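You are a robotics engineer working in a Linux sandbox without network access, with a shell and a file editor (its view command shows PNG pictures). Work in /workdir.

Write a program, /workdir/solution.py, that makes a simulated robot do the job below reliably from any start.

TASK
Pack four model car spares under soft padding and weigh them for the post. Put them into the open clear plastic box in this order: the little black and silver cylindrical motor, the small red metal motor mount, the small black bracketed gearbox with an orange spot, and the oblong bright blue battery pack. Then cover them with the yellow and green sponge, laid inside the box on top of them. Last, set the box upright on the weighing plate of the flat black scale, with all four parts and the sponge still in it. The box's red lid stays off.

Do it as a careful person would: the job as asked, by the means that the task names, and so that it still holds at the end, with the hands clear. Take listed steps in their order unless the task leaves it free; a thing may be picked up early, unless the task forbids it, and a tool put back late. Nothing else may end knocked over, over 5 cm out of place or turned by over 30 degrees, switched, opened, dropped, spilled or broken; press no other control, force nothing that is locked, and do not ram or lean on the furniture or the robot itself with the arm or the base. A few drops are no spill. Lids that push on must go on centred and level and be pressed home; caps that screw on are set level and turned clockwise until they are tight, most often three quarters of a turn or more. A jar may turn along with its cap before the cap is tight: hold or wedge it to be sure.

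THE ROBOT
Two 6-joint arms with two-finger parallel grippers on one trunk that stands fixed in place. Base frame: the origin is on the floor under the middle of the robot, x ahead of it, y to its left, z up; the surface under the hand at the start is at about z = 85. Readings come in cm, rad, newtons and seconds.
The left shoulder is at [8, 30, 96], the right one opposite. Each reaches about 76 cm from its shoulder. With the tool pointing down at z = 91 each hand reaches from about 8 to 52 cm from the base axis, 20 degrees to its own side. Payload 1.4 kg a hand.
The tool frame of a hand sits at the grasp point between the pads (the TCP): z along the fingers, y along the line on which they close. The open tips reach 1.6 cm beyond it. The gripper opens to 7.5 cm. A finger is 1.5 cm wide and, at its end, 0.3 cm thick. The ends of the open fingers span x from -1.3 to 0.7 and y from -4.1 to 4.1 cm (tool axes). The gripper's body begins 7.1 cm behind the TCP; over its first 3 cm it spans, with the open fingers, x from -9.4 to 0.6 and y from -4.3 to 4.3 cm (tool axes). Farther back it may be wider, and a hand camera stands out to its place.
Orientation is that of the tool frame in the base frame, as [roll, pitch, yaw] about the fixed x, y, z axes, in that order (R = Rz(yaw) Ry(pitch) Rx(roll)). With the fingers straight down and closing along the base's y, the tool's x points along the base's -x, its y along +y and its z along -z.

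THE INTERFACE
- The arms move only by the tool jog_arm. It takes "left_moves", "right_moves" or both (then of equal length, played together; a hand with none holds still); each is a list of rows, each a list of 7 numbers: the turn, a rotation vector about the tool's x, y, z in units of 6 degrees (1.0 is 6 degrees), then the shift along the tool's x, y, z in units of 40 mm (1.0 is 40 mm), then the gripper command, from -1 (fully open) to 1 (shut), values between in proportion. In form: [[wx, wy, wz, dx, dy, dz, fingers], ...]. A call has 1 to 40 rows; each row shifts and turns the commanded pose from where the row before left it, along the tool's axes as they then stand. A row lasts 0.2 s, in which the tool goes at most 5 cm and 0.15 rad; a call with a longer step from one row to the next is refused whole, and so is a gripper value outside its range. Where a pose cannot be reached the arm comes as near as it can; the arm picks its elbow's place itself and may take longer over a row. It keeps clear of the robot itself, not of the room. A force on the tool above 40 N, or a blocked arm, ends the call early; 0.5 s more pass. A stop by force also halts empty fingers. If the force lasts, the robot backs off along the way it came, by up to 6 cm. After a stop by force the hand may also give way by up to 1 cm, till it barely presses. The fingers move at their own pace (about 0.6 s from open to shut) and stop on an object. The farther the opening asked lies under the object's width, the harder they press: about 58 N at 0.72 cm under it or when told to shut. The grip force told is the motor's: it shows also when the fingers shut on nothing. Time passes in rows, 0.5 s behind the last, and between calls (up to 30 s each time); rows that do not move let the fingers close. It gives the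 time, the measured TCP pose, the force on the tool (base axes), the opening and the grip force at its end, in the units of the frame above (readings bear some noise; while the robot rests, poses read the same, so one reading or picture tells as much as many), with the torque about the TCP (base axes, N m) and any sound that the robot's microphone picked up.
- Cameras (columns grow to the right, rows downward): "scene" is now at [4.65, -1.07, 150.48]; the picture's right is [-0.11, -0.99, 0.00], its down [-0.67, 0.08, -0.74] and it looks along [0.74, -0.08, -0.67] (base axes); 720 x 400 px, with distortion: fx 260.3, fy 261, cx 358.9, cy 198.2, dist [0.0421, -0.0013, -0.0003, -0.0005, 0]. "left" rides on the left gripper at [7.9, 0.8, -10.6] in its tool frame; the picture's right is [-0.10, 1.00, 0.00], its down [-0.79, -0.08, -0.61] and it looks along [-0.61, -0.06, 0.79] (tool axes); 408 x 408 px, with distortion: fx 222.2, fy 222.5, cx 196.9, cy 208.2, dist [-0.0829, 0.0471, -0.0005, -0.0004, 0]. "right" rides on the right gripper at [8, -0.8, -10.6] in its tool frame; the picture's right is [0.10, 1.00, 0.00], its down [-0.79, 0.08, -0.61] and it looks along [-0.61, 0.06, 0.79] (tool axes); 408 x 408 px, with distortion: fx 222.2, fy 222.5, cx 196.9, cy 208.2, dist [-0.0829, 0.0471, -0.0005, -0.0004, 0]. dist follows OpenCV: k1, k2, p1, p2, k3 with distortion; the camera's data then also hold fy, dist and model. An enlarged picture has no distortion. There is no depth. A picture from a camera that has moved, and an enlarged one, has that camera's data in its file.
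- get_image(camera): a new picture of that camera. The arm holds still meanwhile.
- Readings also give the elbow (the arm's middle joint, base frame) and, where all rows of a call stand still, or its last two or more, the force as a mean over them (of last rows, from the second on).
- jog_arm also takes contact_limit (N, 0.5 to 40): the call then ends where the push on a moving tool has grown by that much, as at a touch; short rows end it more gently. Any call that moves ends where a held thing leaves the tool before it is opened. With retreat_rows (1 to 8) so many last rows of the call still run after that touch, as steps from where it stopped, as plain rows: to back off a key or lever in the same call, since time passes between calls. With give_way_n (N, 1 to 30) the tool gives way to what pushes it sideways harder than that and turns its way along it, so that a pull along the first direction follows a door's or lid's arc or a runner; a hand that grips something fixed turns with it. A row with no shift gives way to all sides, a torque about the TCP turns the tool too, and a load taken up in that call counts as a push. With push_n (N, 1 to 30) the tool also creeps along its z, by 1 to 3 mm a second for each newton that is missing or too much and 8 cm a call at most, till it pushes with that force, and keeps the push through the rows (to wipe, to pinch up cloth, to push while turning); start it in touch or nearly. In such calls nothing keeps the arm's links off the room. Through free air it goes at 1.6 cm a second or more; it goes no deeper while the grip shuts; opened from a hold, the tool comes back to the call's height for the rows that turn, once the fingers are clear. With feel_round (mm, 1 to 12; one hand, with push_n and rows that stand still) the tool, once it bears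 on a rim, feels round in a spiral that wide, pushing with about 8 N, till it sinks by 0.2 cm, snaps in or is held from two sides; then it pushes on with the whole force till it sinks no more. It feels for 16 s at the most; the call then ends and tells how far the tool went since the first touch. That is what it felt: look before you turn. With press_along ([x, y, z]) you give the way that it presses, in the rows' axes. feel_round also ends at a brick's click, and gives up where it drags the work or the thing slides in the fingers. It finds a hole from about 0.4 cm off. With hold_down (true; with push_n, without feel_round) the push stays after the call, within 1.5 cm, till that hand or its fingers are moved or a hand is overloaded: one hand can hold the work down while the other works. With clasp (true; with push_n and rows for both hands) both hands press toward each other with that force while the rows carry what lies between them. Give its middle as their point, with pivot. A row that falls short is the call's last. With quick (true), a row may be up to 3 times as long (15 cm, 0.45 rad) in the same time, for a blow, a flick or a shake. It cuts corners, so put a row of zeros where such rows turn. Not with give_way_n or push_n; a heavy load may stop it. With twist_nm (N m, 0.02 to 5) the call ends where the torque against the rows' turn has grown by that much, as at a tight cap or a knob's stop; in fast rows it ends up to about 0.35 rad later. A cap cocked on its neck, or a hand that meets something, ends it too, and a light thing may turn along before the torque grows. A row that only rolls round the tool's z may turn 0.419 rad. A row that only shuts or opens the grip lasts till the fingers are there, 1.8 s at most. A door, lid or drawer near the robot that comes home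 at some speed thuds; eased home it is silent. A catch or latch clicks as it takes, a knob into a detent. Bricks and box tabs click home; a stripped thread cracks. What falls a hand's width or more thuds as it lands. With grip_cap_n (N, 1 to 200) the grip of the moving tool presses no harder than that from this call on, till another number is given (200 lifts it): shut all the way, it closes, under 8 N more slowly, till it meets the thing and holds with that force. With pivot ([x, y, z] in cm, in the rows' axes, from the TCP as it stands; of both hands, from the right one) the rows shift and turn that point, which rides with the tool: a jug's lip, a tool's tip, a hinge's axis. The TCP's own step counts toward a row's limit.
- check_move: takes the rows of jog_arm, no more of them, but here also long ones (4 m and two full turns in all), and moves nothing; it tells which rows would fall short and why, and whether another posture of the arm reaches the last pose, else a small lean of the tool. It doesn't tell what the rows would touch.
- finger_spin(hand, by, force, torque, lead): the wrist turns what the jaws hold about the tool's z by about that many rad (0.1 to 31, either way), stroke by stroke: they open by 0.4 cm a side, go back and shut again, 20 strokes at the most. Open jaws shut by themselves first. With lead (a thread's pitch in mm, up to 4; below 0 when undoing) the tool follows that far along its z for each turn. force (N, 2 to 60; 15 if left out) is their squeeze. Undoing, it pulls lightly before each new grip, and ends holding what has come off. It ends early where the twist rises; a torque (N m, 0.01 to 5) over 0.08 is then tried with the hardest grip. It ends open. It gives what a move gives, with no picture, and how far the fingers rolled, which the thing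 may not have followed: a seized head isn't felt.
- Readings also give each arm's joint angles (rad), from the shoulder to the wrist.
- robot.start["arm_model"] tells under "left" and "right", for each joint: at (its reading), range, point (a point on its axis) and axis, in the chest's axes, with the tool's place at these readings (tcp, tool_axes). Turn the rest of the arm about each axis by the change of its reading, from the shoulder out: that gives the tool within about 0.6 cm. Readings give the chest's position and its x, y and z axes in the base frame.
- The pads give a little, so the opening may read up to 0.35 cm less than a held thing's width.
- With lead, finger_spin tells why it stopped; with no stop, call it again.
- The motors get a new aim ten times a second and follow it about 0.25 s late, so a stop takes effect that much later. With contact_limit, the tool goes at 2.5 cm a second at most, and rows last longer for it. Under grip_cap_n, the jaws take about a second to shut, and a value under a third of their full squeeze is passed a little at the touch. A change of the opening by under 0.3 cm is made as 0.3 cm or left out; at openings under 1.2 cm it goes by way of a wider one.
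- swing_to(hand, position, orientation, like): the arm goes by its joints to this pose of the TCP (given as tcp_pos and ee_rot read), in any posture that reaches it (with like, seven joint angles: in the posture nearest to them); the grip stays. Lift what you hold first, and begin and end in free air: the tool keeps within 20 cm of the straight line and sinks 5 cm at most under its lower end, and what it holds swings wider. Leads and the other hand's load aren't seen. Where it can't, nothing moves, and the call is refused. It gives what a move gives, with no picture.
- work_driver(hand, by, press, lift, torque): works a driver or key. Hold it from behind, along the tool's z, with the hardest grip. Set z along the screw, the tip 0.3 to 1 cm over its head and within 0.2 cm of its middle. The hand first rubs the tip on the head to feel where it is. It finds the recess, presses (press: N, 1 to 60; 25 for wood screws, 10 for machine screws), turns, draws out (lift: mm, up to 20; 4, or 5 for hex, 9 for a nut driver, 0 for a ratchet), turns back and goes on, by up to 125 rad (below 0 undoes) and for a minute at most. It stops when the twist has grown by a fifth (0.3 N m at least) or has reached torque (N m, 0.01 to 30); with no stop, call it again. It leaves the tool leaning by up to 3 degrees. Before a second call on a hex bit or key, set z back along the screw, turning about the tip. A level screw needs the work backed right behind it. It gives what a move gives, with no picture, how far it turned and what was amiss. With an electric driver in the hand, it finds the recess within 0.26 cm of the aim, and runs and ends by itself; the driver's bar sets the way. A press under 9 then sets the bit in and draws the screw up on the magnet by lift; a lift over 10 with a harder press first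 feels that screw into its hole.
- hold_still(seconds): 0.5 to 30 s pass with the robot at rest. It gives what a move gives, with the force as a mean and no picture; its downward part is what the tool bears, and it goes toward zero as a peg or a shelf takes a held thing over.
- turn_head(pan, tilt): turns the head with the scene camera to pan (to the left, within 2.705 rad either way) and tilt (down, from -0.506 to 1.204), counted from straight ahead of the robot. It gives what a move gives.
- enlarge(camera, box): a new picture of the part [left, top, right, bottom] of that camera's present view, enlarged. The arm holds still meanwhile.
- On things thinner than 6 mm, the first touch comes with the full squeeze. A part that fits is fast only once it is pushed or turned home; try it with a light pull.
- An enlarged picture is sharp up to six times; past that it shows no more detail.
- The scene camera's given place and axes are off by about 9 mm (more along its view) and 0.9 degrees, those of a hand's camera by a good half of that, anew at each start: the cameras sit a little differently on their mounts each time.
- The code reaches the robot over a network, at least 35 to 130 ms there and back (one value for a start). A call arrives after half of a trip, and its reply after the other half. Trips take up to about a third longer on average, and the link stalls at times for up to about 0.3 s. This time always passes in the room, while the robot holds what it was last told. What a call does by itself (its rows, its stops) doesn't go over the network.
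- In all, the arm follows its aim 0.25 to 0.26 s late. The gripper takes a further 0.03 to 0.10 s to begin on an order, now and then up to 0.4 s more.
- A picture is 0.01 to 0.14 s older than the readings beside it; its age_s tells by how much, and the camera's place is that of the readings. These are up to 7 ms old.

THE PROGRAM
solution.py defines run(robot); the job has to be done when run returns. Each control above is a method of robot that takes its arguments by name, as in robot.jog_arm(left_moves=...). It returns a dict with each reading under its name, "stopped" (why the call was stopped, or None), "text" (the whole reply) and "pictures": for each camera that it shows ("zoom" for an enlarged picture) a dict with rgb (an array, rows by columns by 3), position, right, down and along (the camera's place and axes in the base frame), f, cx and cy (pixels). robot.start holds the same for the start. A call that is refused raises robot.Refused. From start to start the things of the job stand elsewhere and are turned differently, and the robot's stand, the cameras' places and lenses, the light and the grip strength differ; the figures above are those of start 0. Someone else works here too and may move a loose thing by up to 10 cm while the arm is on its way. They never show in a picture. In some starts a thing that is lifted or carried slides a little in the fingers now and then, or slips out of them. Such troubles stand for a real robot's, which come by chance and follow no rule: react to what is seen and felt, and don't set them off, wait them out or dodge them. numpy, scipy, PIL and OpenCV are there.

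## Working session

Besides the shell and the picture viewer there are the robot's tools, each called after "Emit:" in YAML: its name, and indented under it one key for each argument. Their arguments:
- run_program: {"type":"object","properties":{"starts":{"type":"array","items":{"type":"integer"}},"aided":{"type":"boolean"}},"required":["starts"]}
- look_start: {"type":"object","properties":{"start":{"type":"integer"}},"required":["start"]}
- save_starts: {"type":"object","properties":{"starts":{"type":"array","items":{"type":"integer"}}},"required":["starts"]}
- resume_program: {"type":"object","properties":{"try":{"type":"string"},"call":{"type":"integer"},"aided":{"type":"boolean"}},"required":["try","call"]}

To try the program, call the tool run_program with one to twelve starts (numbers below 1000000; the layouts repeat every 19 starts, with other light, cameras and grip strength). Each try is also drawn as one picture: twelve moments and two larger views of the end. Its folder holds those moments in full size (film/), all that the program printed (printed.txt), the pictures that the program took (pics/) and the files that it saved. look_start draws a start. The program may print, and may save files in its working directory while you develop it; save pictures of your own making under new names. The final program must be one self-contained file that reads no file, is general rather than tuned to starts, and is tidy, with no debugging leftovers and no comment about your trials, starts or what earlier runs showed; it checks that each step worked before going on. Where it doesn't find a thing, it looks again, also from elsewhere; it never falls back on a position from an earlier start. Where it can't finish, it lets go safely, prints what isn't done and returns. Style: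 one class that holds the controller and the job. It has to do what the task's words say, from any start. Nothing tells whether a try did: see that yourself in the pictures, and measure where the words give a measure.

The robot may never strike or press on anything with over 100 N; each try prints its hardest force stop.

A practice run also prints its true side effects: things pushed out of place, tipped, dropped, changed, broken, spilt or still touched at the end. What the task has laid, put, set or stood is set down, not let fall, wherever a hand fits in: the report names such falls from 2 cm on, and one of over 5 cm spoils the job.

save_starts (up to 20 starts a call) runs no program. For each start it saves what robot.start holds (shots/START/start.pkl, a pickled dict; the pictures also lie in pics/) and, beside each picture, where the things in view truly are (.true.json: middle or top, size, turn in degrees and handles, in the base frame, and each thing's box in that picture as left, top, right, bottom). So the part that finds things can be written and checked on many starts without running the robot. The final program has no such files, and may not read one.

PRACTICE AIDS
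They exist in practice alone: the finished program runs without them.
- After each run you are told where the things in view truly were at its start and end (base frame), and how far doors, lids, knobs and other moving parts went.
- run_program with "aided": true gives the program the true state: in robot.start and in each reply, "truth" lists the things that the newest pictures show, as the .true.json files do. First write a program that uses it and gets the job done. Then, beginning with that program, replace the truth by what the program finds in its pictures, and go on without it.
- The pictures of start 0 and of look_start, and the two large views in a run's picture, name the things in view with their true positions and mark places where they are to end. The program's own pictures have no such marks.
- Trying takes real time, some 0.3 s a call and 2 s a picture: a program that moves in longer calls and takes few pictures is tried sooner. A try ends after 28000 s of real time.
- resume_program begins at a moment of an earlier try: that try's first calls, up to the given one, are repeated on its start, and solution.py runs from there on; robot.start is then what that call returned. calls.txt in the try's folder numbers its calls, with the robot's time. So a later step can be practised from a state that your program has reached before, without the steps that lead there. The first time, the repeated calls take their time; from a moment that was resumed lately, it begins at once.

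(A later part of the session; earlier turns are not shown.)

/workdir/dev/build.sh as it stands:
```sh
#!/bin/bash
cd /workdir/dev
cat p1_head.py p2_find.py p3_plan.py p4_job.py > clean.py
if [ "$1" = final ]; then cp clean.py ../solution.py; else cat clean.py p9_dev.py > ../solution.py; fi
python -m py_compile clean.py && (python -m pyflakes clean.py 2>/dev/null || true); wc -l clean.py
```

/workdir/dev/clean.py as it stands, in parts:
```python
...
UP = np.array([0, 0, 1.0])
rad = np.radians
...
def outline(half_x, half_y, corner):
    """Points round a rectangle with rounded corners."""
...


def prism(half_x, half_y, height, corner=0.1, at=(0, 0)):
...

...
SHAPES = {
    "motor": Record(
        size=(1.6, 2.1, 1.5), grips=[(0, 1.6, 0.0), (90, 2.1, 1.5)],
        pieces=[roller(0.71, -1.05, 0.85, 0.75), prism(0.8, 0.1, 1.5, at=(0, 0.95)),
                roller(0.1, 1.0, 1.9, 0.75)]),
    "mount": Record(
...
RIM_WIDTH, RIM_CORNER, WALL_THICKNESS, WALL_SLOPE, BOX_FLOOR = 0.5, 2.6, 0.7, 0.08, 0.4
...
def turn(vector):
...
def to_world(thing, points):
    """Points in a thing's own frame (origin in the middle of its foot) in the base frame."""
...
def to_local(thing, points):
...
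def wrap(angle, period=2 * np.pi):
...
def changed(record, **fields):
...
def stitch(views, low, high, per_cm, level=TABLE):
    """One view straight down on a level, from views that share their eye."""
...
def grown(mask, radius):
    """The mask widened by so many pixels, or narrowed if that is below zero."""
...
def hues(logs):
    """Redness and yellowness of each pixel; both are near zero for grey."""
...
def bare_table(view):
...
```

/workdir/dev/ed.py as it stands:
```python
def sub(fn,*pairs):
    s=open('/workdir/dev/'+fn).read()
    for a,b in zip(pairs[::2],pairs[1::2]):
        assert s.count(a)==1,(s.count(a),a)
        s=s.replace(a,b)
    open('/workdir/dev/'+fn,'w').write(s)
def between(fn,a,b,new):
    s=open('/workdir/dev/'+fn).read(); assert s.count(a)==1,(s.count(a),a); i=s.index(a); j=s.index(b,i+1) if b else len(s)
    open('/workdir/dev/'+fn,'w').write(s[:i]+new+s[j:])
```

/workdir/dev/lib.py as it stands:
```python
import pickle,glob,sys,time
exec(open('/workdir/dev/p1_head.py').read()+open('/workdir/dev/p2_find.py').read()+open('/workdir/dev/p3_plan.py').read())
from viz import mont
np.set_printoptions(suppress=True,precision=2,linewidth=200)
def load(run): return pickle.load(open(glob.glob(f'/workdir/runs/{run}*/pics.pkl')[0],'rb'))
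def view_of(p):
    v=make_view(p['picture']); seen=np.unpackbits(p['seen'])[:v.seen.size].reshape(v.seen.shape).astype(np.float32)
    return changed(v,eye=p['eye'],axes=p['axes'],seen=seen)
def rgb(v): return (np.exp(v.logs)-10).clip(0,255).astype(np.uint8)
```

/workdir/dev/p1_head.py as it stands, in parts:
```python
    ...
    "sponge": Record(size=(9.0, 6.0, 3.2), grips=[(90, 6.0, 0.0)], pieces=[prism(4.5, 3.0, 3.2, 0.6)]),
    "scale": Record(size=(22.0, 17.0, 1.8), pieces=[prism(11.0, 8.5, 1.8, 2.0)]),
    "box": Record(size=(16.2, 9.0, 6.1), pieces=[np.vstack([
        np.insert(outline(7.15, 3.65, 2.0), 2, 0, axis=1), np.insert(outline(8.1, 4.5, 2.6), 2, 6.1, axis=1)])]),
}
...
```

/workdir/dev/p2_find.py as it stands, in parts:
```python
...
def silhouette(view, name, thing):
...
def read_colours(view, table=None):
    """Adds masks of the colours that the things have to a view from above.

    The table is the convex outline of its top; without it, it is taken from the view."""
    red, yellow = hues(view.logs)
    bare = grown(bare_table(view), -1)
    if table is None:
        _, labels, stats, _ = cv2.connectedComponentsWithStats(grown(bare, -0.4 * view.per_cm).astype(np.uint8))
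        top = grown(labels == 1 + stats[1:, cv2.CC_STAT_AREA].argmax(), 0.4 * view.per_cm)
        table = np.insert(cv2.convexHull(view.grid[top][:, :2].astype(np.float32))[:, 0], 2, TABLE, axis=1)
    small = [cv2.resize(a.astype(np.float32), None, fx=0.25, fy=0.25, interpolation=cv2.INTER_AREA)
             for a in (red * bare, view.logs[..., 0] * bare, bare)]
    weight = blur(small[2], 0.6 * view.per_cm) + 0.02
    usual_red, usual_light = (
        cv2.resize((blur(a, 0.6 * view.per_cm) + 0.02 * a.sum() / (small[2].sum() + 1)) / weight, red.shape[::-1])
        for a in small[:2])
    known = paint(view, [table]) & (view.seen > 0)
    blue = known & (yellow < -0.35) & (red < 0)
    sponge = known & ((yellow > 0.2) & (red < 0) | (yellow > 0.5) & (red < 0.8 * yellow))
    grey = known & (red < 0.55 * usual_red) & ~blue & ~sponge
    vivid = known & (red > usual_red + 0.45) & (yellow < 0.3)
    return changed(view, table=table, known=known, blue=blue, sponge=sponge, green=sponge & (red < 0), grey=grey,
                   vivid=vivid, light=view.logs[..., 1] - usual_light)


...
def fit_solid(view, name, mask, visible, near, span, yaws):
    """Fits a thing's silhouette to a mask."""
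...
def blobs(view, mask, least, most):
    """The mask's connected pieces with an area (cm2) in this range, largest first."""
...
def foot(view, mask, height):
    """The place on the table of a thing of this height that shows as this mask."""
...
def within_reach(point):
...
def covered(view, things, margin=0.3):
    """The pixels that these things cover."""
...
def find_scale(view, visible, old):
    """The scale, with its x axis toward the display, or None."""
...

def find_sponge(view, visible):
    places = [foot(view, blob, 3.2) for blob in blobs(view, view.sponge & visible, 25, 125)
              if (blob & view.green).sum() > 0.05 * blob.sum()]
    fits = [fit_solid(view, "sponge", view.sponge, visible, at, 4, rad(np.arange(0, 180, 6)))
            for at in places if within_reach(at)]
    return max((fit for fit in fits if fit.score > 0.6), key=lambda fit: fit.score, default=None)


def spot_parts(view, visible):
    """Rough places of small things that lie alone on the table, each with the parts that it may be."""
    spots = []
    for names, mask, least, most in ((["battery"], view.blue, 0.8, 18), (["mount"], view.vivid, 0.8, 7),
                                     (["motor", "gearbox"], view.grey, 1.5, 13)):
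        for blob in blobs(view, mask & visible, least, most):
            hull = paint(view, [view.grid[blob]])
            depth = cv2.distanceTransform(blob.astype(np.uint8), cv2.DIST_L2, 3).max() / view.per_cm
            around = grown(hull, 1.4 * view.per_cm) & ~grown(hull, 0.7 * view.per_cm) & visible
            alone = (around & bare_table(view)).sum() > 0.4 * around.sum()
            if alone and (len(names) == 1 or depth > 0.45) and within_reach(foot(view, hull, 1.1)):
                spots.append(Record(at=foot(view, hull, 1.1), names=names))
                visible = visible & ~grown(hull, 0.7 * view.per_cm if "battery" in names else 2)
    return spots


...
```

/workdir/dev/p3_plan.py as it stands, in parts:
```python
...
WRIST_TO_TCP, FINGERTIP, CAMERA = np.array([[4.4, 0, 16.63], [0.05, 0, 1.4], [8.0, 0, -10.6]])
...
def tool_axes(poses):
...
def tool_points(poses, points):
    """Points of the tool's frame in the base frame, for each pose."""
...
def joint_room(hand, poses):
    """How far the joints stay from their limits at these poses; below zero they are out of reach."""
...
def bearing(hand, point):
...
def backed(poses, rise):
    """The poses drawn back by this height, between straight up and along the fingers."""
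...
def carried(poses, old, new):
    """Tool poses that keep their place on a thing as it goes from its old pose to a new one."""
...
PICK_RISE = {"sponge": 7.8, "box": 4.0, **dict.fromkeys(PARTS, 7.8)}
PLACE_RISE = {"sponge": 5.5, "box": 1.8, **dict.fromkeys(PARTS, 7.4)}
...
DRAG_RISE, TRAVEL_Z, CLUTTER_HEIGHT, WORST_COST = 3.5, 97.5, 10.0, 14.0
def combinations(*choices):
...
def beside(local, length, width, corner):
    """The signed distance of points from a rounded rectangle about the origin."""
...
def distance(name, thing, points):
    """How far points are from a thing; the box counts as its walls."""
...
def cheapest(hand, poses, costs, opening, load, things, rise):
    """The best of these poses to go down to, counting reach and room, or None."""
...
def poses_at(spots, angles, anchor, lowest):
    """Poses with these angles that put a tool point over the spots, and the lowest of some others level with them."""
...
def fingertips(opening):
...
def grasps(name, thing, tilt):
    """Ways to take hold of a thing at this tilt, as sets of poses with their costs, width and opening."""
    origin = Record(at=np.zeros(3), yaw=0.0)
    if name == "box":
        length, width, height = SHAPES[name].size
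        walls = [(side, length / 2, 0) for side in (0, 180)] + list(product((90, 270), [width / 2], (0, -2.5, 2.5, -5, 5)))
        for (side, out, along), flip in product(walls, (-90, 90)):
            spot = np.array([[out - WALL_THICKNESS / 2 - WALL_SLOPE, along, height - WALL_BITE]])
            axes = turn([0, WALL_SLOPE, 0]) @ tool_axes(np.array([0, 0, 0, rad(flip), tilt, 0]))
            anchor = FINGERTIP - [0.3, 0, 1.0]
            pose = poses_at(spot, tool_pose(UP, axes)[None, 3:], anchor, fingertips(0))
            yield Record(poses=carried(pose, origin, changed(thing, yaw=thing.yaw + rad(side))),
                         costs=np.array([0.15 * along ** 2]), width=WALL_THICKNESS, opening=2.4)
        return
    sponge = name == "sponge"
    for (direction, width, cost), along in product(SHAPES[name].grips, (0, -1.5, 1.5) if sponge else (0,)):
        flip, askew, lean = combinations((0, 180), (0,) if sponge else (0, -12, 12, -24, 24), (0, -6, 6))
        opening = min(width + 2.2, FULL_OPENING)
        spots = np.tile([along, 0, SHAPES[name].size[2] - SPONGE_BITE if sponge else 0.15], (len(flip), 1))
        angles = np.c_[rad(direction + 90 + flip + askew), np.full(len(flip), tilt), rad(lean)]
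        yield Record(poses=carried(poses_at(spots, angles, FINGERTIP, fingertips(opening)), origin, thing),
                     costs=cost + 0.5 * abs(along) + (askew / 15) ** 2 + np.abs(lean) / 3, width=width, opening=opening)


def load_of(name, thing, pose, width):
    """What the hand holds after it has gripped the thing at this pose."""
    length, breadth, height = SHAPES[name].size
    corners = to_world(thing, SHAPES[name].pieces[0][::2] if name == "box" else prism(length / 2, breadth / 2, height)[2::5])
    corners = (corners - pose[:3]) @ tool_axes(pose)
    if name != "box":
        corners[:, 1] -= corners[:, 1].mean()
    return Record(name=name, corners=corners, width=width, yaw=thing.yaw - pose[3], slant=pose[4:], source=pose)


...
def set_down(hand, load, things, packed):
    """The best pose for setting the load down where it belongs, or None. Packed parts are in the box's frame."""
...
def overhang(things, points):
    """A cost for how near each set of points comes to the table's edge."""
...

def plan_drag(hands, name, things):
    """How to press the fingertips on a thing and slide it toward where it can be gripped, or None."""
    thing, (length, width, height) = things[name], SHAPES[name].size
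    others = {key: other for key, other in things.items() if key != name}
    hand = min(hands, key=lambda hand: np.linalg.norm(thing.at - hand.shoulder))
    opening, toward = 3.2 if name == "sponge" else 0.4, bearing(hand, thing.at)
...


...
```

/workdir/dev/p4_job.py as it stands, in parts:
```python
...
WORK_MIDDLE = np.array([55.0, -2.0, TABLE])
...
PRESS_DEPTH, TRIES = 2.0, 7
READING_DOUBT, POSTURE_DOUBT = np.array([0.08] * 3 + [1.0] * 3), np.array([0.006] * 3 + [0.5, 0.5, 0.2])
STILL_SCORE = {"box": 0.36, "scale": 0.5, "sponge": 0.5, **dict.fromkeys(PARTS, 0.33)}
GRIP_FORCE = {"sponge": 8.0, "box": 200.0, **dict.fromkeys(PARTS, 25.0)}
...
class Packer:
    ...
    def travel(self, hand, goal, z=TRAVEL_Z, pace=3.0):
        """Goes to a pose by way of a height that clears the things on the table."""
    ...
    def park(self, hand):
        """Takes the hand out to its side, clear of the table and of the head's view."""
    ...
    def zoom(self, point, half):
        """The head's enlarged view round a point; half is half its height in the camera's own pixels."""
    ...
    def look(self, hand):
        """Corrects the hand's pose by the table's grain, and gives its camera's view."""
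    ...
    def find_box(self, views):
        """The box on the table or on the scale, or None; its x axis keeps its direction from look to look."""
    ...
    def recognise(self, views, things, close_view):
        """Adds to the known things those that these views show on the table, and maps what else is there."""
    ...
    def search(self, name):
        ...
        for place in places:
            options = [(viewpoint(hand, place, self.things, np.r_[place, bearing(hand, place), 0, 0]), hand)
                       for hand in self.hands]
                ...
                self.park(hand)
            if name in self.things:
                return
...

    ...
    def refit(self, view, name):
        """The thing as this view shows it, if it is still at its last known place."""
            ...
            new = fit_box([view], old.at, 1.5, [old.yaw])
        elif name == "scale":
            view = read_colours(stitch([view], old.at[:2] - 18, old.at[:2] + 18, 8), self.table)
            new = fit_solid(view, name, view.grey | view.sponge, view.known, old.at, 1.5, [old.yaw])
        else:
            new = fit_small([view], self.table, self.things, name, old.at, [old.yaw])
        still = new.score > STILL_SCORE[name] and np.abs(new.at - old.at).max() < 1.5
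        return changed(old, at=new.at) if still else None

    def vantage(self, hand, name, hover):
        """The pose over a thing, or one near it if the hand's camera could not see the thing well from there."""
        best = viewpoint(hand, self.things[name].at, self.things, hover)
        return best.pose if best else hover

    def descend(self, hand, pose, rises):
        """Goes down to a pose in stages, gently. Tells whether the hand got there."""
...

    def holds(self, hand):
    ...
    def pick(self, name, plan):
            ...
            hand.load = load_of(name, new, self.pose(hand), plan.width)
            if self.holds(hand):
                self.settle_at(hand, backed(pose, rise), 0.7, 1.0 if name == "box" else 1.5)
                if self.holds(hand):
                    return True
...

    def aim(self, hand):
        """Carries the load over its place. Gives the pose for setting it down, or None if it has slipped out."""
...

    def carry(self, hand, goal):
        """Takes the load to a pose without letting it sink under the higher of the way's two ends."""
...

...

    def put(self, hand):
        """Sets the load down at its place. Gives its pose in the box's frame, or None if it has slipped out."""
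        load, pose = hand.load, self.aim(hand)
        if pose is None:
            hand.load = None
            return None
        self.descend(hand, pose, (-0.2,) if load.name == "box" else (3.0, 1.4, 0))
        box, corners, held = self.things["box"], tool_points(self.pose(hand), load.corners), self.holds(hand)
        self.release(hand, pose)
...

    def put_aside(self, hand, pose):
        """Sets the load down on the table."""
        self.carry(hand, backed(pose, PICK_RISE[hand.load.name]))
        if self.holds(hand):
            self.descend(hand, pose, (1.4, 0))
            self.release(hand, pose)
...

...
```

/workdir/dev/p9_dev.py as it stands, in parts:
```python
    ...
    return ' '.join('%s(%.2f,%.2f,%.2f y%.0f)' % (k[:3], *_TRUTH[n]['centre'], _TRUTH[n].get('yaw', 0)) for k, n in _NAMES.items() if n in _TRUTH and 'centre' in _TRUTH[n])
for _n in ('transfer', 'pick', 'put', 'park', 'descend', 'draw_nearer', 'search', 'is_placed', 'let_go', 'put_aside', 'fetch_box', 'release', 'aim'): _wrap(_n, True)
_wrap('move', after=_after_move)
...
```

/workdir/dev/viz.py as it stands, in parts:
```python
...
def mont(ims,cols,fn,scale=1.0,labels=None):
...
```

View /tmp/a.png

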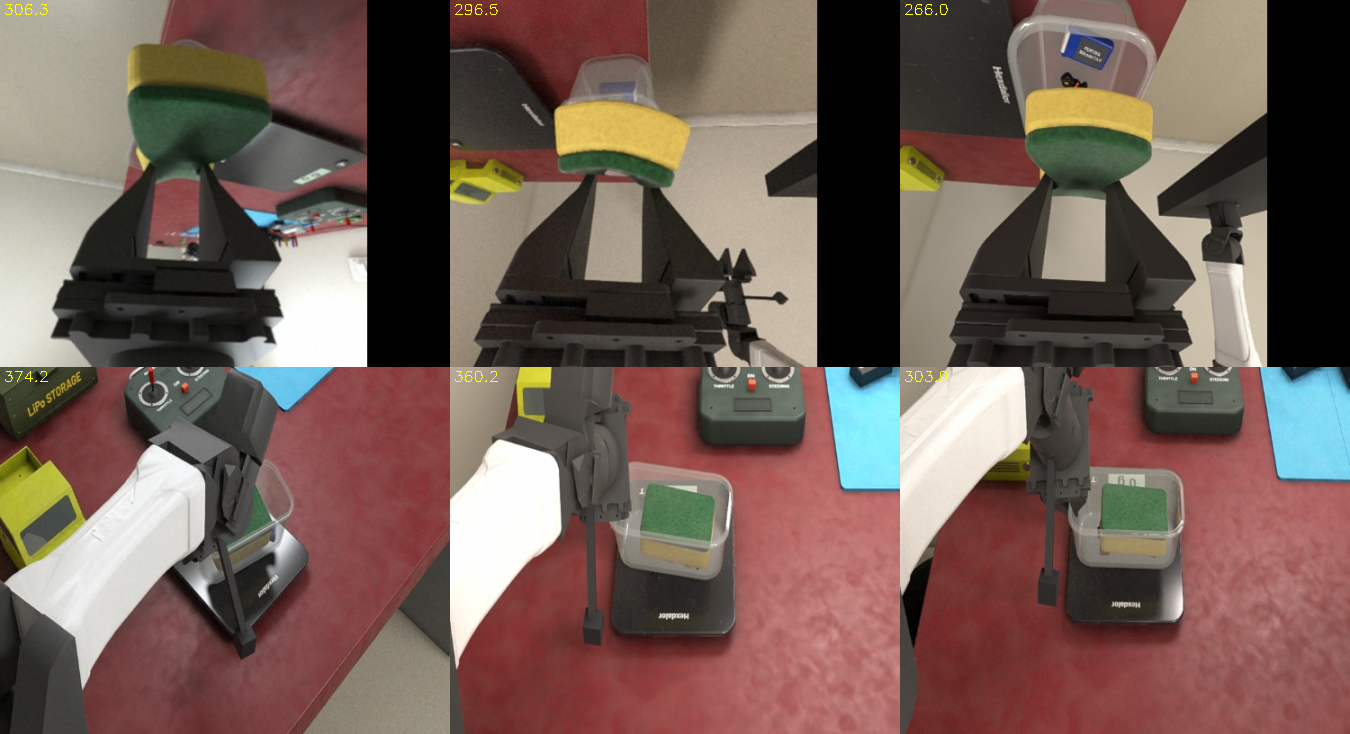

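```bash
cd /workdir/dev; cat > /tmp/e.py <<'E'
import sys; sys.path.insert(0,'/workdir/dev')
from ed import *
between('p3_plan.py','def plan_drag(',None,'''def shortfall(hand, name, thing, shifts):
    """By how much the thing, moved by each of these shifts, still lies too far off for an easy grip."""
    toward = bearing(hand, thing.at)
    grips = [pose for grasp in grasps(name, thing, rad(35)) for pose in grasp.poses[grasp.costs < 0.1]]
    room = [np.max([joint_room(hand, grip + shifts + step) for grip in grips], 0)
            for step in np.outer(np.arange(0, 18, 1.5), [-np.cos(toward), -np.sin(toward), 0, 0, 0, 0])]
    return 1.5 * (np.cumsum(np.array(room) > 0.05, 0) == 0).sum(0)


def plan_drag(hands, name, things):
    """How to press the fingertips on a thing and slide it toward where it can be gripped, or None.

    A thing rolls over if it is pressed nearer to its leading edge than it is high."""
    thing, (length, width, height) = things[name], SHAPES[name].size
    others = {key: other for key, other in things.items() if key != name}
    hand = min(hands, key=lambda hand: np.linalg.norm(thing.at - hand.shoulder))
    opening = 2.6 if name == "sponge" else 0.4
    heading, tilt = combinations(rad(np.arange(-40, 41, 10)), rad(np.arange(15, 61, 2.5)))
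    shifts = np.c_[tuple(combinations(*[np.arange(-13.5, 14, 1.5)] * 2, *[[0]] * 4))]
    lengths = np.linalg.norm(shifts, axis=1)
    spins = [changed(thing, yaw=thing.yaw + spin) for spin in rad(np.arange(-60, 61, 15))]
    usual = np.concatenate([lengths / 8 + abs(spun.yaw - thing.yaw) + shortfall(hand, name, spun, shifts) / 2
                            + 100 * (lengths < 1) for spun in spins])
    plans = []
    for u, v in product(np.linspace(-0.3, 0.3, 5), np.linspace(-0.2, 0.2, 5)):
        spot = np.array([u * length, v * width, height - 0.3])
        poses = poses_at(np.tile(to_world(thing, spot), (len(tilt), 1)),
                         np.c_[bearing(hand, thing.at) + heading, tilt, 0 * tilt], FINGERTIP, fingertips(opening))
        start = cheapest(hand, poses, (3 * u) ** 2 + heading ** 2 + tilt, opening, np.zeros((0, 3)), others, DRAG_RISE)
        if start:
            load = load_of(name, thing, start.pose, width).corners
            ends = np.vstack([carried(start.pose, thing, spun) + shifts for spun in spins])
            pulls = height * shifts[:, :3] / np.maximum(lengths, 1)[:, None]
            leads = np.array([beside(spot + pulls @ turn([0, 0, spun.yaw]), length, width, 0.3) for spun in spins])
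            rolling = np.maximum(np.maximum(leads, leads[len(spins) // 2]).ravel() + 0.6, 0) ** 2
            costs = usual + 8 * rolling + overhang(things, tool_points(ends, load))
            end = cheapest(hand, ends, costs, opening, load, others, DRAG_RISE)
            if end:
                plans.append(changed(start, cost=start.cost + end.cost, hand=hand, opening=opening, end=end.pose))
    return min(plans, key=lambda plan: plan.cost, default=None)


def sight_angles(points):
    """How far ahead of the tool's axis and how far aside the hand's camera sees points of the tool's frame."""
    x, y, z = np.moveaxis(points - CAMERA, -1, 0)
    return np.arctan2(-x, z), np.abs(np.arctan2(y, np.hypot(x, z)))


def hidden(hand, poses, points, things):
    """For each pose, the share of these points that the hand's camera would miss or see only through the box."""
    ahead, aside = sight_angles((points - poses[:, None, :3]) @ tool_axes(poses))
    missed = (ahead < rad(2)) | (ahead > rad(55)) | (aside > rad(33))
    if hand.load:
        load_ahead, load_aside = sight_angles(hand.load.corners)
        missed |= (ahead > load_ahead.min() - rad(4)) & (aside < load_aside.max() + rad(2))
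    middle = points.mean(0)
    if "box" in things and beside(to_local(things["box"], middle), *SHAPES["box"].size[:2], RIM_CORNER) > -1:
        rays = middle + np.linspace(0.1, 0.7, 25)[:, None] * (tool_points(poses, CAMERA[None]) - middle)
        missed |= distance("box", things["box"], rays).min(1, keepdims=True) < 0.8
    return missed.mean(1)


def viewpoint(hand, points, things, near=None):
    """The best pose for looking at these points and at the table round them; the near one, if that will do."""
    middle = points.mean(0)
    heading, tilt, ahead, aside = combinations(rad(np.arange(-100, 101, 10)), rad([0, 10, 20, 30, 35]),
                                               rad([5, 15, 25, 35]), (0, -4, 4, -8, 8))
    poses = np.c_[np.tile([*middle[:2], TRAVEL_Z + 1], (len(tilt), 1)), heading + bearing(hand, middle), tilt, 0 * tilt]
    camera = tool_points(poses, CAMERA[None])[:, 0] - middle
    offsets = np.c_[camera[:, 2] * np.tan(tilt + ahead), aside, 0 * tilt]
    poses[:, :2] -= (camera + Rotation.from_rotvec(np.outer(poses[:, 3], UP)).apply(offsets))[:, :2]
    costs = 3 * (tilt + ahead - rad(35)) ** 2 + np.abs(ahead - rad(20)) + np.abs(aside) / 20
    if near is not None:
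        costs = np.r_[costs + 1.2 + np.abs(wrap(poses[:, 3] - near[3])), 12 * max(near[4] - rad(35), 0)]
        poses = np.vstack([poses, near])
    costs += 5 * hidden(hand, poses, points, things) + 100 * (joint_room(hand, poses) < 0.015)
    return Record(cost=costs.min(), pose=poses[costs.argmin()], hand=hand)
''')
sub('p3_plan.py','''    corners = to_world(thing, SHAPES[name].pieces[0][::2] if name == "box" else prism(length / 2, breadth / 2, height)[2::5])
''','''    lattice = np.array(list(product(np.linspace(-0.5, 0.5, 5), (-0.5, 0, 0.5), (0, 1)))) * SHAPES[name].size
    corners = to_world(thing, SHAPES[name].pieces[0][::2] if name == "box" else lattice)
''','''    length, breadth, height = SHAPES[name].size
''','')
between('p4_job.py','            options = [(viewpoint(hand, place','            if name in self.things:','''            patch = place + prism(3, 3, 0, 2)[:20]
            best = min((viewpoint(hand, patch, self.things) for hand in self.hands), key=lambda option: option.cost)
            if best.cost < WORST_COST:
                self.travel(best.hand, best.pose)
                view = self.look(best.hand)
                self.things = self.recognise([view], self.things, lambda spot: view)
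                self.park(best.hand)
''')
between('p4_job.py','        best = viewpoint(hand, self.things[name].at','    def descend(','''        length, width, height = SHAPES[name].size
        top = to_world(self.things[name], np.insert(outline(length / 2, width / 2, width / 3), 2, height, axis=1))
        return viewpoint(hand, top, self.things, hover).pose

''')
between('p4_job.py','        elif name == "scale":\n            view = read_colours','        else:\n            new = fit_small','')
sub('p4_job.py','STILL_SCORE = {"box": 0.36, "scale": 0.5, ','STILL_SCORE = {"box": 0.33, ')
between('p4_job.py','    def aim(self','    def carry(','''    def aim_at_box(self, hand):
        """Carries the load over the box. Gives the pose for setting it down there, or None."""
        name, start, confirmed = hand.load.name, self.pose(hand), False
        for _ in range(TRIES):
            old, place = self.things["box"], set_down(hand, hand.load, self.things, self.packed)
            if place is None:
                return None
            self.carry(hand, self.vantage(hand, "box", backed(place.pose, PLACE_RISE[name])))
            if not self.holds(hand):
                return None
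            new = self.refit(self.look(hand), "box") or confirmed and old
            if new:
                self.things["box"] = new
                pose = carried(place.pose, old, new)
                self.carry(hand, backed(pose, PLACE_RISE[name]))
                return pose
            self.carry(hand, start)
            new = self.find_box([self.zoom(WORK_MIDDLE, 100)])
            if new is None:
                return None
            self.things["box"], confirmed = new, np.linalg.norm(new.at - old.at) < 1
        return None

    def aim_at_scale(self, hand):
        """Carries the box over the scale. Gives the pose for setting it down there, or None."""
        scale, place = self.things["scale"], set_down(hand, hand.load, self.things, self.packed)
        if place is None:
            return None
        self.carry(hand, backed(place.pose, PLACE_RISE["box"]))
        view = stitch([self.zoom(scale.at, 60)], scale.at[:2] - 18, scale.at[:2] + 18, 8)
        bare = grown(bare_table(view), -1) & grown(silhouette(view, "scale", scale), -1.4 * view.per_cm)
        return None if bare.sum() > 6 * view.per_cm ** 2 else place.pose

''')
between('p4_job.py','    def put(self','        self.descend(hand, pose, (-0.2,)','''    def put(self, hand):
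        """Sets the load down at its place, or back where it was. Gives its pose in the box's frame, or None."""
        load = hand.load
        pose = self.aim_at_scale(hand) if load.name == "box" else self.aim_at_box(hand)
        if pose is None or not self.holds(hand):
            self.put_aside(hand, load.source)
            return None
''')
sub('p4_job.py','''        self.carry(hand, backed(pose, PICK_RISE[hand.load.name]))
        if self.holds(hand):
            self.descend''','''        if self.holds(hand):
            self.carry(hand, backed(pose, PICK_RISE[hand.load.name]))
            self.descend''')
between('p2_find.py','def find_sponge(','def spot_parts','''def find_sponge(view, visible):
    """The sponge, or None. With no green showing, it has to fit its outline all the better."""
    fits = []
    for blob in blobs(view, view.sponge & visible, 25, 125):
        fit = fit_solid(view, "sponge", view.sponge, visible, foot(view, blob, 3.2), 4, rad(np.arange(0, 180, 6)))
        fits.append(changed(fit, score=fit.score - 0.18 * ((blob & view.green).sum() < 0.05 * blob.sum())))
    return max((fit for fit in fits if fit.score > 0.6 and within_reach(fit.at)), key=lambda fit: fit.score, default=None)


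''')
sub('p9_dev.py',"'release', 'aim')","'release', 'aim_at_box', 'aim_at_scale')")
E
python /tmp/e.py; ./build.sh; python t16.py; cat > t14.py <<'E'
exec(open('lib.py').read())
for r in ('010_start14','010_start10','010_start1/','010_start0'):
    P=pickle.load(open(f'/workdir/runs/{r}/pics.pkl','rb'))
    p=[p for p in P if p['tag']=='zoom100'][-1 if r=='010_start14' else 2]
    view=read_colours(stitch([view_of(p)],np.array([28.,-58]),np.array([92.,50]),8),p['table']); vis=view.known&~covered(view,{k:p['things'][k] for k in('box','scale')})
    for blob in blobs(view, view.sponge & vis, 25, 425):
        fit = fit_solid(view, "sponge", view.sponge, vis, foot(view, blob, 3.2), 4, rad(np.arange(0, 180, 6)))
        print(r,blob.sum()/64,fit.at,round(fit.score,2),round((blob & view.green).sum()/blob.sum(),2))
    for p in [p for p in P if p['tag']=='zoom60'][:1]:
        scale=p['things']['scale']; view = stitch([view_of(p)], scale.at[:2] - 18, scale.at[:2] + 18, 8)
        print('  bare',[round((grown(bare_table(view), -1) & grown(silhouette(view, "scale", changed(scale,at=scale.at+[*d,0])), -1.4 * view.per_cm)).sum()/64,1) for d in ((0,0),(3,0),(-3,0),(0,3),(0,-3),(0,5),(5,0))])
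E
python t14.py
```

```text
1357 clean.py
10 1.3s 3.9895656533813133 [ 73.6 -18.2  89.2] [ 9.9 57.5  0. ] [ 63.8 -16.1  89.2] [69.9 57.5  0. ] [ 64.2 -15.   85. ] 175.50000000000003
  transfer 6.221518266192957 [355.5  45.    6. ]
14 0.9s 6.168636842623729 [ 75.5 -26.5  89.2] [ 4.1 57.5  0. ] [ 67.4 -21.2  89.2] [-25.9  57.5   0. ] [ 69.2 -20.4  85. ] 36.000000000000014
14 1.3s 1.3783252246790194 [ 68.6 -21.   89.4] [ 8.6 45.   0. ] [ 64.1 -19.5  89.4] [ 8.6 45.   0. ] [ 64.7 -18.9  85. ] 36.000000000000014
  transfer 6.830510296494715 [396.  45.   6.]
010_start14 329.390625 [73.35 39.82 85.  ] 0.35 0.0
010_start14 72.3125 [ 72.37 -20.73  85.  ] 0.75 0.0
010_start10 338.453125 [73.83 40.23 85.  ] 0.33 0.0
010_start10 87.75 [ 75.05 -17.9   85.  ] 0.86 0.75
  bare [np.float64(0.0), np.float64(2.2), np.float64(28.5), np.float64(15.6), np.float64(17.4), np.float64(28.5), np.float64(9.4)]
010_start1/ 120.421875 [84.41 26.3  85.  ] 0.62 0.0
010_start1/ 82.53125 [ 59.83 -24.35  85.  ] 0.91 0.76
  bare [np.float64(0.2), np.float64(27.9), np.float64(20.6), np.float64(24.2), np.float64(38.9), np.float64(37.6), np.float64(68.6)]
010_start0 183.171875 [76.36 23.15 85.  ] 0.53 0.0
010_start0 80.203125 [ 49.67 -14.8   85.  ] 0.92 0.79
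  bare [np.float64(1.8), np.float64(21.8), np.float64(45.9), np.float64(26.8), np.float64(33.0), np.float64(37.9), np.float64(64.3)]
```

```bash
cd /workdir/dev; cat > t14.py <<'E'
exec(open('lib.py').read())
P=load('010_start14'); p=[p for p in P if p['tag']=='zoom100'][-1]
view=read_colours(stitch([view_of(p)],np.array([60.,-35]),np.array([92.,-5]),12),p['table'])
im=rgb(view); m=im.copy(); m[view.sponge]=(0,0,255)
fit = fit_solid(view, "sponge", view.sponge, view.known, np.array([72.4,-20.9,85]), 4, rad(np.arange(0, 180, 6)))
s=silhouette(view,'sponge',fit); m[s&~grown(s,-1)]=(0,255,0)
print(im[170,180],[h[170,180] for h in hues(view.logs)], np.degrees(fit.yaw))
P=load('010_start10'); p=[p for p in P if p['tag']=='zoom100'][2]
view=read_colours(stitch([view_of(p)],np.array([52.,-11]),np.array([84.,19]),12),p['table']); im2=rgb(view); m2=im2.copy(); m2[view.grey]//=2; m2[view.grey,2]=200
for t,c in ((p['things']['scale'],(0,255,0)),(Record(at=np.array([67.9,4.2,85]),yaw=rad(45)),(255,255,0))):
    s=silhouette(view,'scale',t); m2[s&~grown(s,-1)]=c;  im2[s&~grown(s,-1)]=c
mont([im,m,im2,m2],4,'/tmp/a.png',1)
E
python t14.py
```

```text
[247 220 111] [np.float32(0.4314084), np.float32(0.64155006)] 70.49999999999999
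```

View /tmp/a.png

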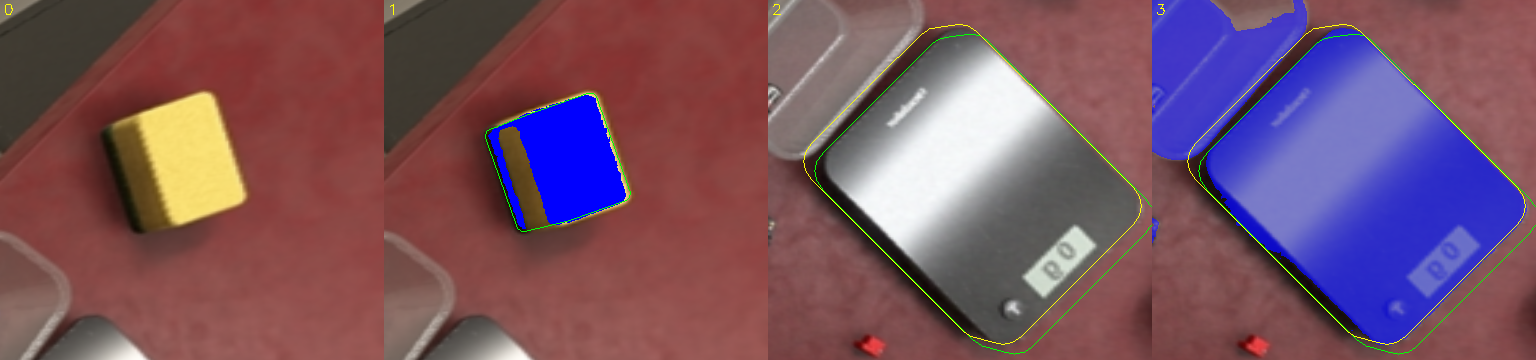

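```bash
cd /workdir/dev; cat > /tmp/e.py <<'E'
import sys; sys.path.insert(0,'/workdir/dev')
from ed import *
sub('p2_find.py','(yellow > 0.5) & (red < 0.8 * yellow))','(yellow > 0.5) & (red < 1.25 * yellow))','fit.score - 0.18 *','fit.score - 0.15 *')
sub('p1_head.py','''pieces=[prism(11.0, 8.5, 1.8, 2.0)]),''','''pieces=[np.vstack([
        np.insert(outline(9.7, 7.2, 1.5), 2, 0, axis=1), np.insert(outline(11.0, 8.5, 2.0), 2, 1.8, axis=1)])]),''')
E
python /tmp/e.py; ./build.sh; cat > t14.py <<'E'
exec(open('lib.py').read())
for r in ('010_start14','010_start10','010_start1/','010_start0'):
    P=pickle.load(open(f'/workdir/runs/{r}/pics.pkl','rb'))
    p=[p for p in P if p['tag']=='zoom100'][-1 if r=='010_start14' else 2]
    view=read_colours(stitch([view_of(p)],np.array([28.,-58]),np.array([92.,50]),8),p['table']); vis=view.known&~covered(view,{k:p['things'][k] for k in('box','scale')})
    print(r,find_sponge(view,vis),find_scale(view,view.known&~covered(view,{'box':p['things']['box']}),None),p['truth']['scale pan'].get('top'))
E
python t14.py
```

```text
1358 clean.py
010_start14 namespace(at=array([ 72.72, -20.78,  85.  ]), yaw=np.float64(1.2566370614359172), score=np.float64(0.7196720004081728)) namespace(at=array([67.59,  4.25, 85.  ]), yaw=np.float64(0.8115781021773634), score=np.float64(0.9138832044558395)) [66.6, 3.0, 86.8]
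010_start10 namespace(at=array([ 74.9 , -17.86,  85.  ]), yaw=np.float64(1.911135530933791), score=np.float64(0.9270212054252625)) namespace(at=array([68.  ,  4.44, 85.  ]), yaw=np.float64(0.7853981633974483), score=np.float64(0.8862069277659704)) [66.6, 3.0, 86.8]
010_start1/ namespace(at=array([ 59.77, -24.37,  85.  ]), yaw=np.float64(1.3089969389957465), score=np.float64(0.950451195240021)) namespace(at=array([70.71,  4.75, 85.  ]), yaw=np.float64(0.0), score=np.float64(0.9670283332996535)) [69.2, 5.0, 86.8]
010_start0 namespace(at=array([ 49.38, -14.6 ,  85.  ]), yaw=np.float64(1.6231562043547267), score=np.float64(0.9712818535891448)) namespace(at=array([60.83,  0.03, 85.  ]), yaw=np.float64(0.0), score=np.float64(0.9773897212385607)) [59.2, 0.0, 86.8]
```

Emit:
run_program:
  starts: [33,29,22,26]
  aided: true

```text
start 33: the program ran to its end; ended at 414 s after 222 calls; force stops 0; side effects: none; picture: runs/011_start33/film.png
truly, at the start (base frame, cm): brushless motor middle [43.3, 12.7, 85.8], turned 22.0 degrees; food box middle [54.7, -9.1, 88.0], turned -53.0 degrees; motor mount middle [53.9, 22.7, 85.5], turned -35.0 degrees; small bracketed gearbox middle [47.1, 8.3, 85.6], turned 28.0 degrees; small battery pack middle [47.7, 16.3, 85.5], turned -166.0 degrees; sponge middle [76.7, -24.9, 86.6]; scale pan top [66.6, 3.0, 86.8], turned 135.0 degrees; pickup body shell middle [69.6, 35.0, 88.8], turned -45.0 degrees; scale tare button middle [70.1, 14.2, 86.9], slid to -0.0 (shut 0.0, open 0.2); scale middle [67.9, 4.2, 85.9], turned 135.0 degrees
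truly, at the end (base frame, cm): brushless motor middle [51.7, -3.7, 86.2], turned 51.0 degrees; food box middle [51.1, -6.5, 88.0], turned -47.0 degrees; motor mount middle [49.3, -5.9, 85.9], turned -144.0 degrees; small bracketed gearbox middle [52.9, -8.4, 86.0], turned 32.0 degrees; small battery pack middle [54.6, -10.1, 86.5], turned 135.0 degrees; sponge middle [78.6, -20.3, 86.6]; scale pan top [66.6, 3.0, 86.8], turned 135.0 degrees
truly, parts that move: scale tare button slides from 0 (shut) to 2 (open) mm: -0 at the start, -0 to -0 on the way, -0 at the end; throttle stick turns from 0 (shut) to 25 (open) degrees: 0 at the start, 0 to 0 on the way, 0 at the end; radio power switch slides from 0 (shut) to 10 (open) mm: 0 at the start, 0 to 0 on the way, 0 at the end; front right wheel turns from 0 (shut) to 360 (open) degrees: -0 at the start, -0 to -0 on the way, -0 at the end; steering stick turns from 0 (shut) to 25 (open) degrees: -0 at the start, -0 to -0 on the way, -0 at the end
Not done: sponge, box (the sponge is out of reach).

start 29: the program ran to its end; ended at 402 s after 215 calls; force stops 0; side effects: none; picture: runs/011_start29/film.png
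truly, at the start (base frame, cm): brushless motor middle [39.8, 10.4, 85.8], turned 44.0 degrees; food box middle [51.7, -6.3, 88.0], turned -48.0 degrees; motor mount middle [59.8, 17.5, 85.5], turned 120.0 degrees; small bracketed gearbox middle [50.7, 7.8, 85.6], turned -45.0 degrees; small battery pack middle [51.6, 23.2, 85.5], turned 117.0 degrees; sponge middle [74.7, -18.0, 86.6]; scale pan top [66.6, 3.0, 86.8], turned 135.0 degrees; pickup body shell middle [69.6, 35.0, 88.8], turned -45.0 degrees; scale tare button middle [70.1, 14.2, 86.9], slid to -0.0 (shut 0.0, open 0.2); scale middle [67.9, 4.2, 85.9], turned 135.0 degrees
truly, at the end (base frame, cm): brushless motor middle [64.6, 5.7, 88.0], turned 43.0 degrees; food box middle [65.8, 3.4, 89.8], turned -37.0 degrees; motor mount middle [62.9, 3.9, 87.7], turned 41.0 degrees; small bracketed gearbox middle [64.8, 3.1, 88.1], turned 35.0 degrees; small battery pack middle [67.9, -0.1, 87.7], turned 121.0 degrees; sponge middle [66.5, 3.0, 90.5]
truly, parts that move: scale tare button slides from 0 (shut) to 2 (open) mm: -0 at the start, -0 to -0 on the way, -0 at the end; throttle stick turns from 0 (shut) to 25 (open) degrees: 0 at the start, 0 to 0 on the way, 0 at the end; radio power switch slides from 0 (shut) to 10 (open) mm: 0 at the start, 0 to 0 on the way, 0 at the end; steering stick turns from 0 (shut) to 25 (open) degrees: -0 at the start, -0 to -0 on the way, -0 at the end; front right wheel turns from 0 (shut) to 360 (open) degrees: -0 at the start, -0 to -0 on the way, -0 at the end

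start 22: the program ran to its end; ended at 314 s after 188 calls; force stops 0; side effects: none; picture: runs/011_start22/film.png
truly, at the start (base frame, cm): brushless motor middle [43.4, 23.5, 85.8], turned 148.0 degrees; food box middle [45.0, -5.0, 88.0], turned -90.0 degrees; motor mount middle [39.1, 6.9, 85.5], turned -172.0 degrees; small bracketed gearbox middle [60.9, 10.2, 85.6], turned -84.0 degrees; small battery pack middle [48.4, 21.4, 85.5], turned 104.0 degrees; sponge middle [50.9, -34.9, 86.6]; scale pan top [59.2, -5.0, 86.8], turned 90.0 degrees; scale middle [61.0, -5.0, 85.9], turned 90.0 degrees; scale tare button middle [69.6, 0.5, 86.9], slid to -0.0 (shut 0.0, open 0.2); front right wheel middle [73.1, -58.0, 96.6], turned to -0.0 degrees (shut 0.0, open 360.0); light kit lead middle [74.3, -58.5, 85.9], turned -90.0 degrees
truly, at the end (base frame, cm): brushless motor middle [60.5, -1.5, 88.0], turned 80.0 degrees; food box middle [59.2, -4.6, 89.8], turned -91.0 degrees; motor mount middle [58.2, -1.7, 87.7], turned 90.0 degrees; small bracketed gearbox middle [59.0, -4.3, 87.8], turned -93.0 degrees; small battery pack middle [58.8, -7.6, 87.7], turned 166.0 degrees; sponge middle [59.3, -5.7, 90.1]; scale pan top [59.2, -5.0, 86.8], turned 90.0 degrees
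truly, parts that move: scale tare button slides from 0 (shut) to 2 (open) mm: -0 at the start, -0 to -0 on the way, -0 at the end; front right wheel turns from 0 (shut) to 360 (open) degrees: -0 at the start, -0 to -0 on the way, -0 at the end; throttle stick turns from 0 (shut) to 25 (open) degrees: 0 at the start, 0 to 0 on the way, 0 at the end; front left wheel turns from 0 (shut) to 360 (open) degrees: -0 at the start, -0 to -0 on the way, -0 at the end; battery strap turns from 0 (shut) to 180 (open) degrees: 180 at the start, 180 to 180 on the way, 180 at the end; steering tie rod turns from 0 (shut) to 30 (open) degrees: -0 at the start, -0 to -0 on the way, -0 at the end; left steering knuckle turns from 0 (shut) to 28 (open) degrees: 0 at the start, 0 to 0 on the way, 0 at the end; radio power switch slides from 0 (shut) to 10 (open) mm: 0 at the start, 0 to 0 on the way, 0 at the end

start 26: the program ran to its end; ended at 341 s after 189 calls; force stops 0; side effects: none; picture: runs/011_start26/film.png
truly, at the start (base frame, cm): brushless motor middle [39.0, 5.5, 85.8], turned 114.0 degrees; food box middle [42.2, -9.9, 88.0], turned -96.0 degrees; motor mount middle [52.6, 3.0, 85.5], turned 70.0 degrees; small bracketed gearbox middle [62.9, 2.8, 85.6], turned 93.0 degrees; small battery pack middle [43.7, 2.3, 85.5], turned -69.0 degrees; sponge middle [45.3, -25.7, 86.6]; scale pan top [59.2, -10.0, 86.8], turned 90.0 degrees; scale middle [61.0, -10.0, 85.9], turned 90.0 degrees
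truly, at the end (base frame, cm): brushless motor middle [60.0, -6.2, 88.0], turned 85.0 degrees; food box middle [59.3, -9.5, 89.8], turned -88.0 degrees; motor mount middle [57.3, -8.5, 87.7], turned -167.0 degrees; small bracketed gearbox middle [60.0, -9.3, 87.8], turned 92.0 degrees; small battery pack middle [59.2, -12.5, 87.7], turned -5.0 degrees; sponge middle [59.3, -10.6, 90.1]; scale pan top [59.2, -10.0, 86.8], turned 90.0 degrees
truly, parts that move: scale tare button slides from 0 (shut) to 2 (open) mm: -0 at the start, -0 to -0 on the way, -0 at the end; radio power switch slides from 0 (shut) to 10 (open) mm: 0 at the start, 0 to 0 on the way, 0 at the end; steering stick turns from 0 (shut) to 25 (open) degrees: -0 at the start, -0 to -0 on the way, -0 at the end; front right wheel turns from 0 (shut) to 360 (open) degrees: -0 at the start, -0 to -0 on the way, -0 at the end; throttle stick turns from 0 (shut) to 25 (open) degrees: 0 at the start, 0 to 0 on the way, 0 at the end; battery strap turns from 0 (shut) to 180 (open) degrees: 180 at the start, 180 to 180 on the way, 180 at the end
```

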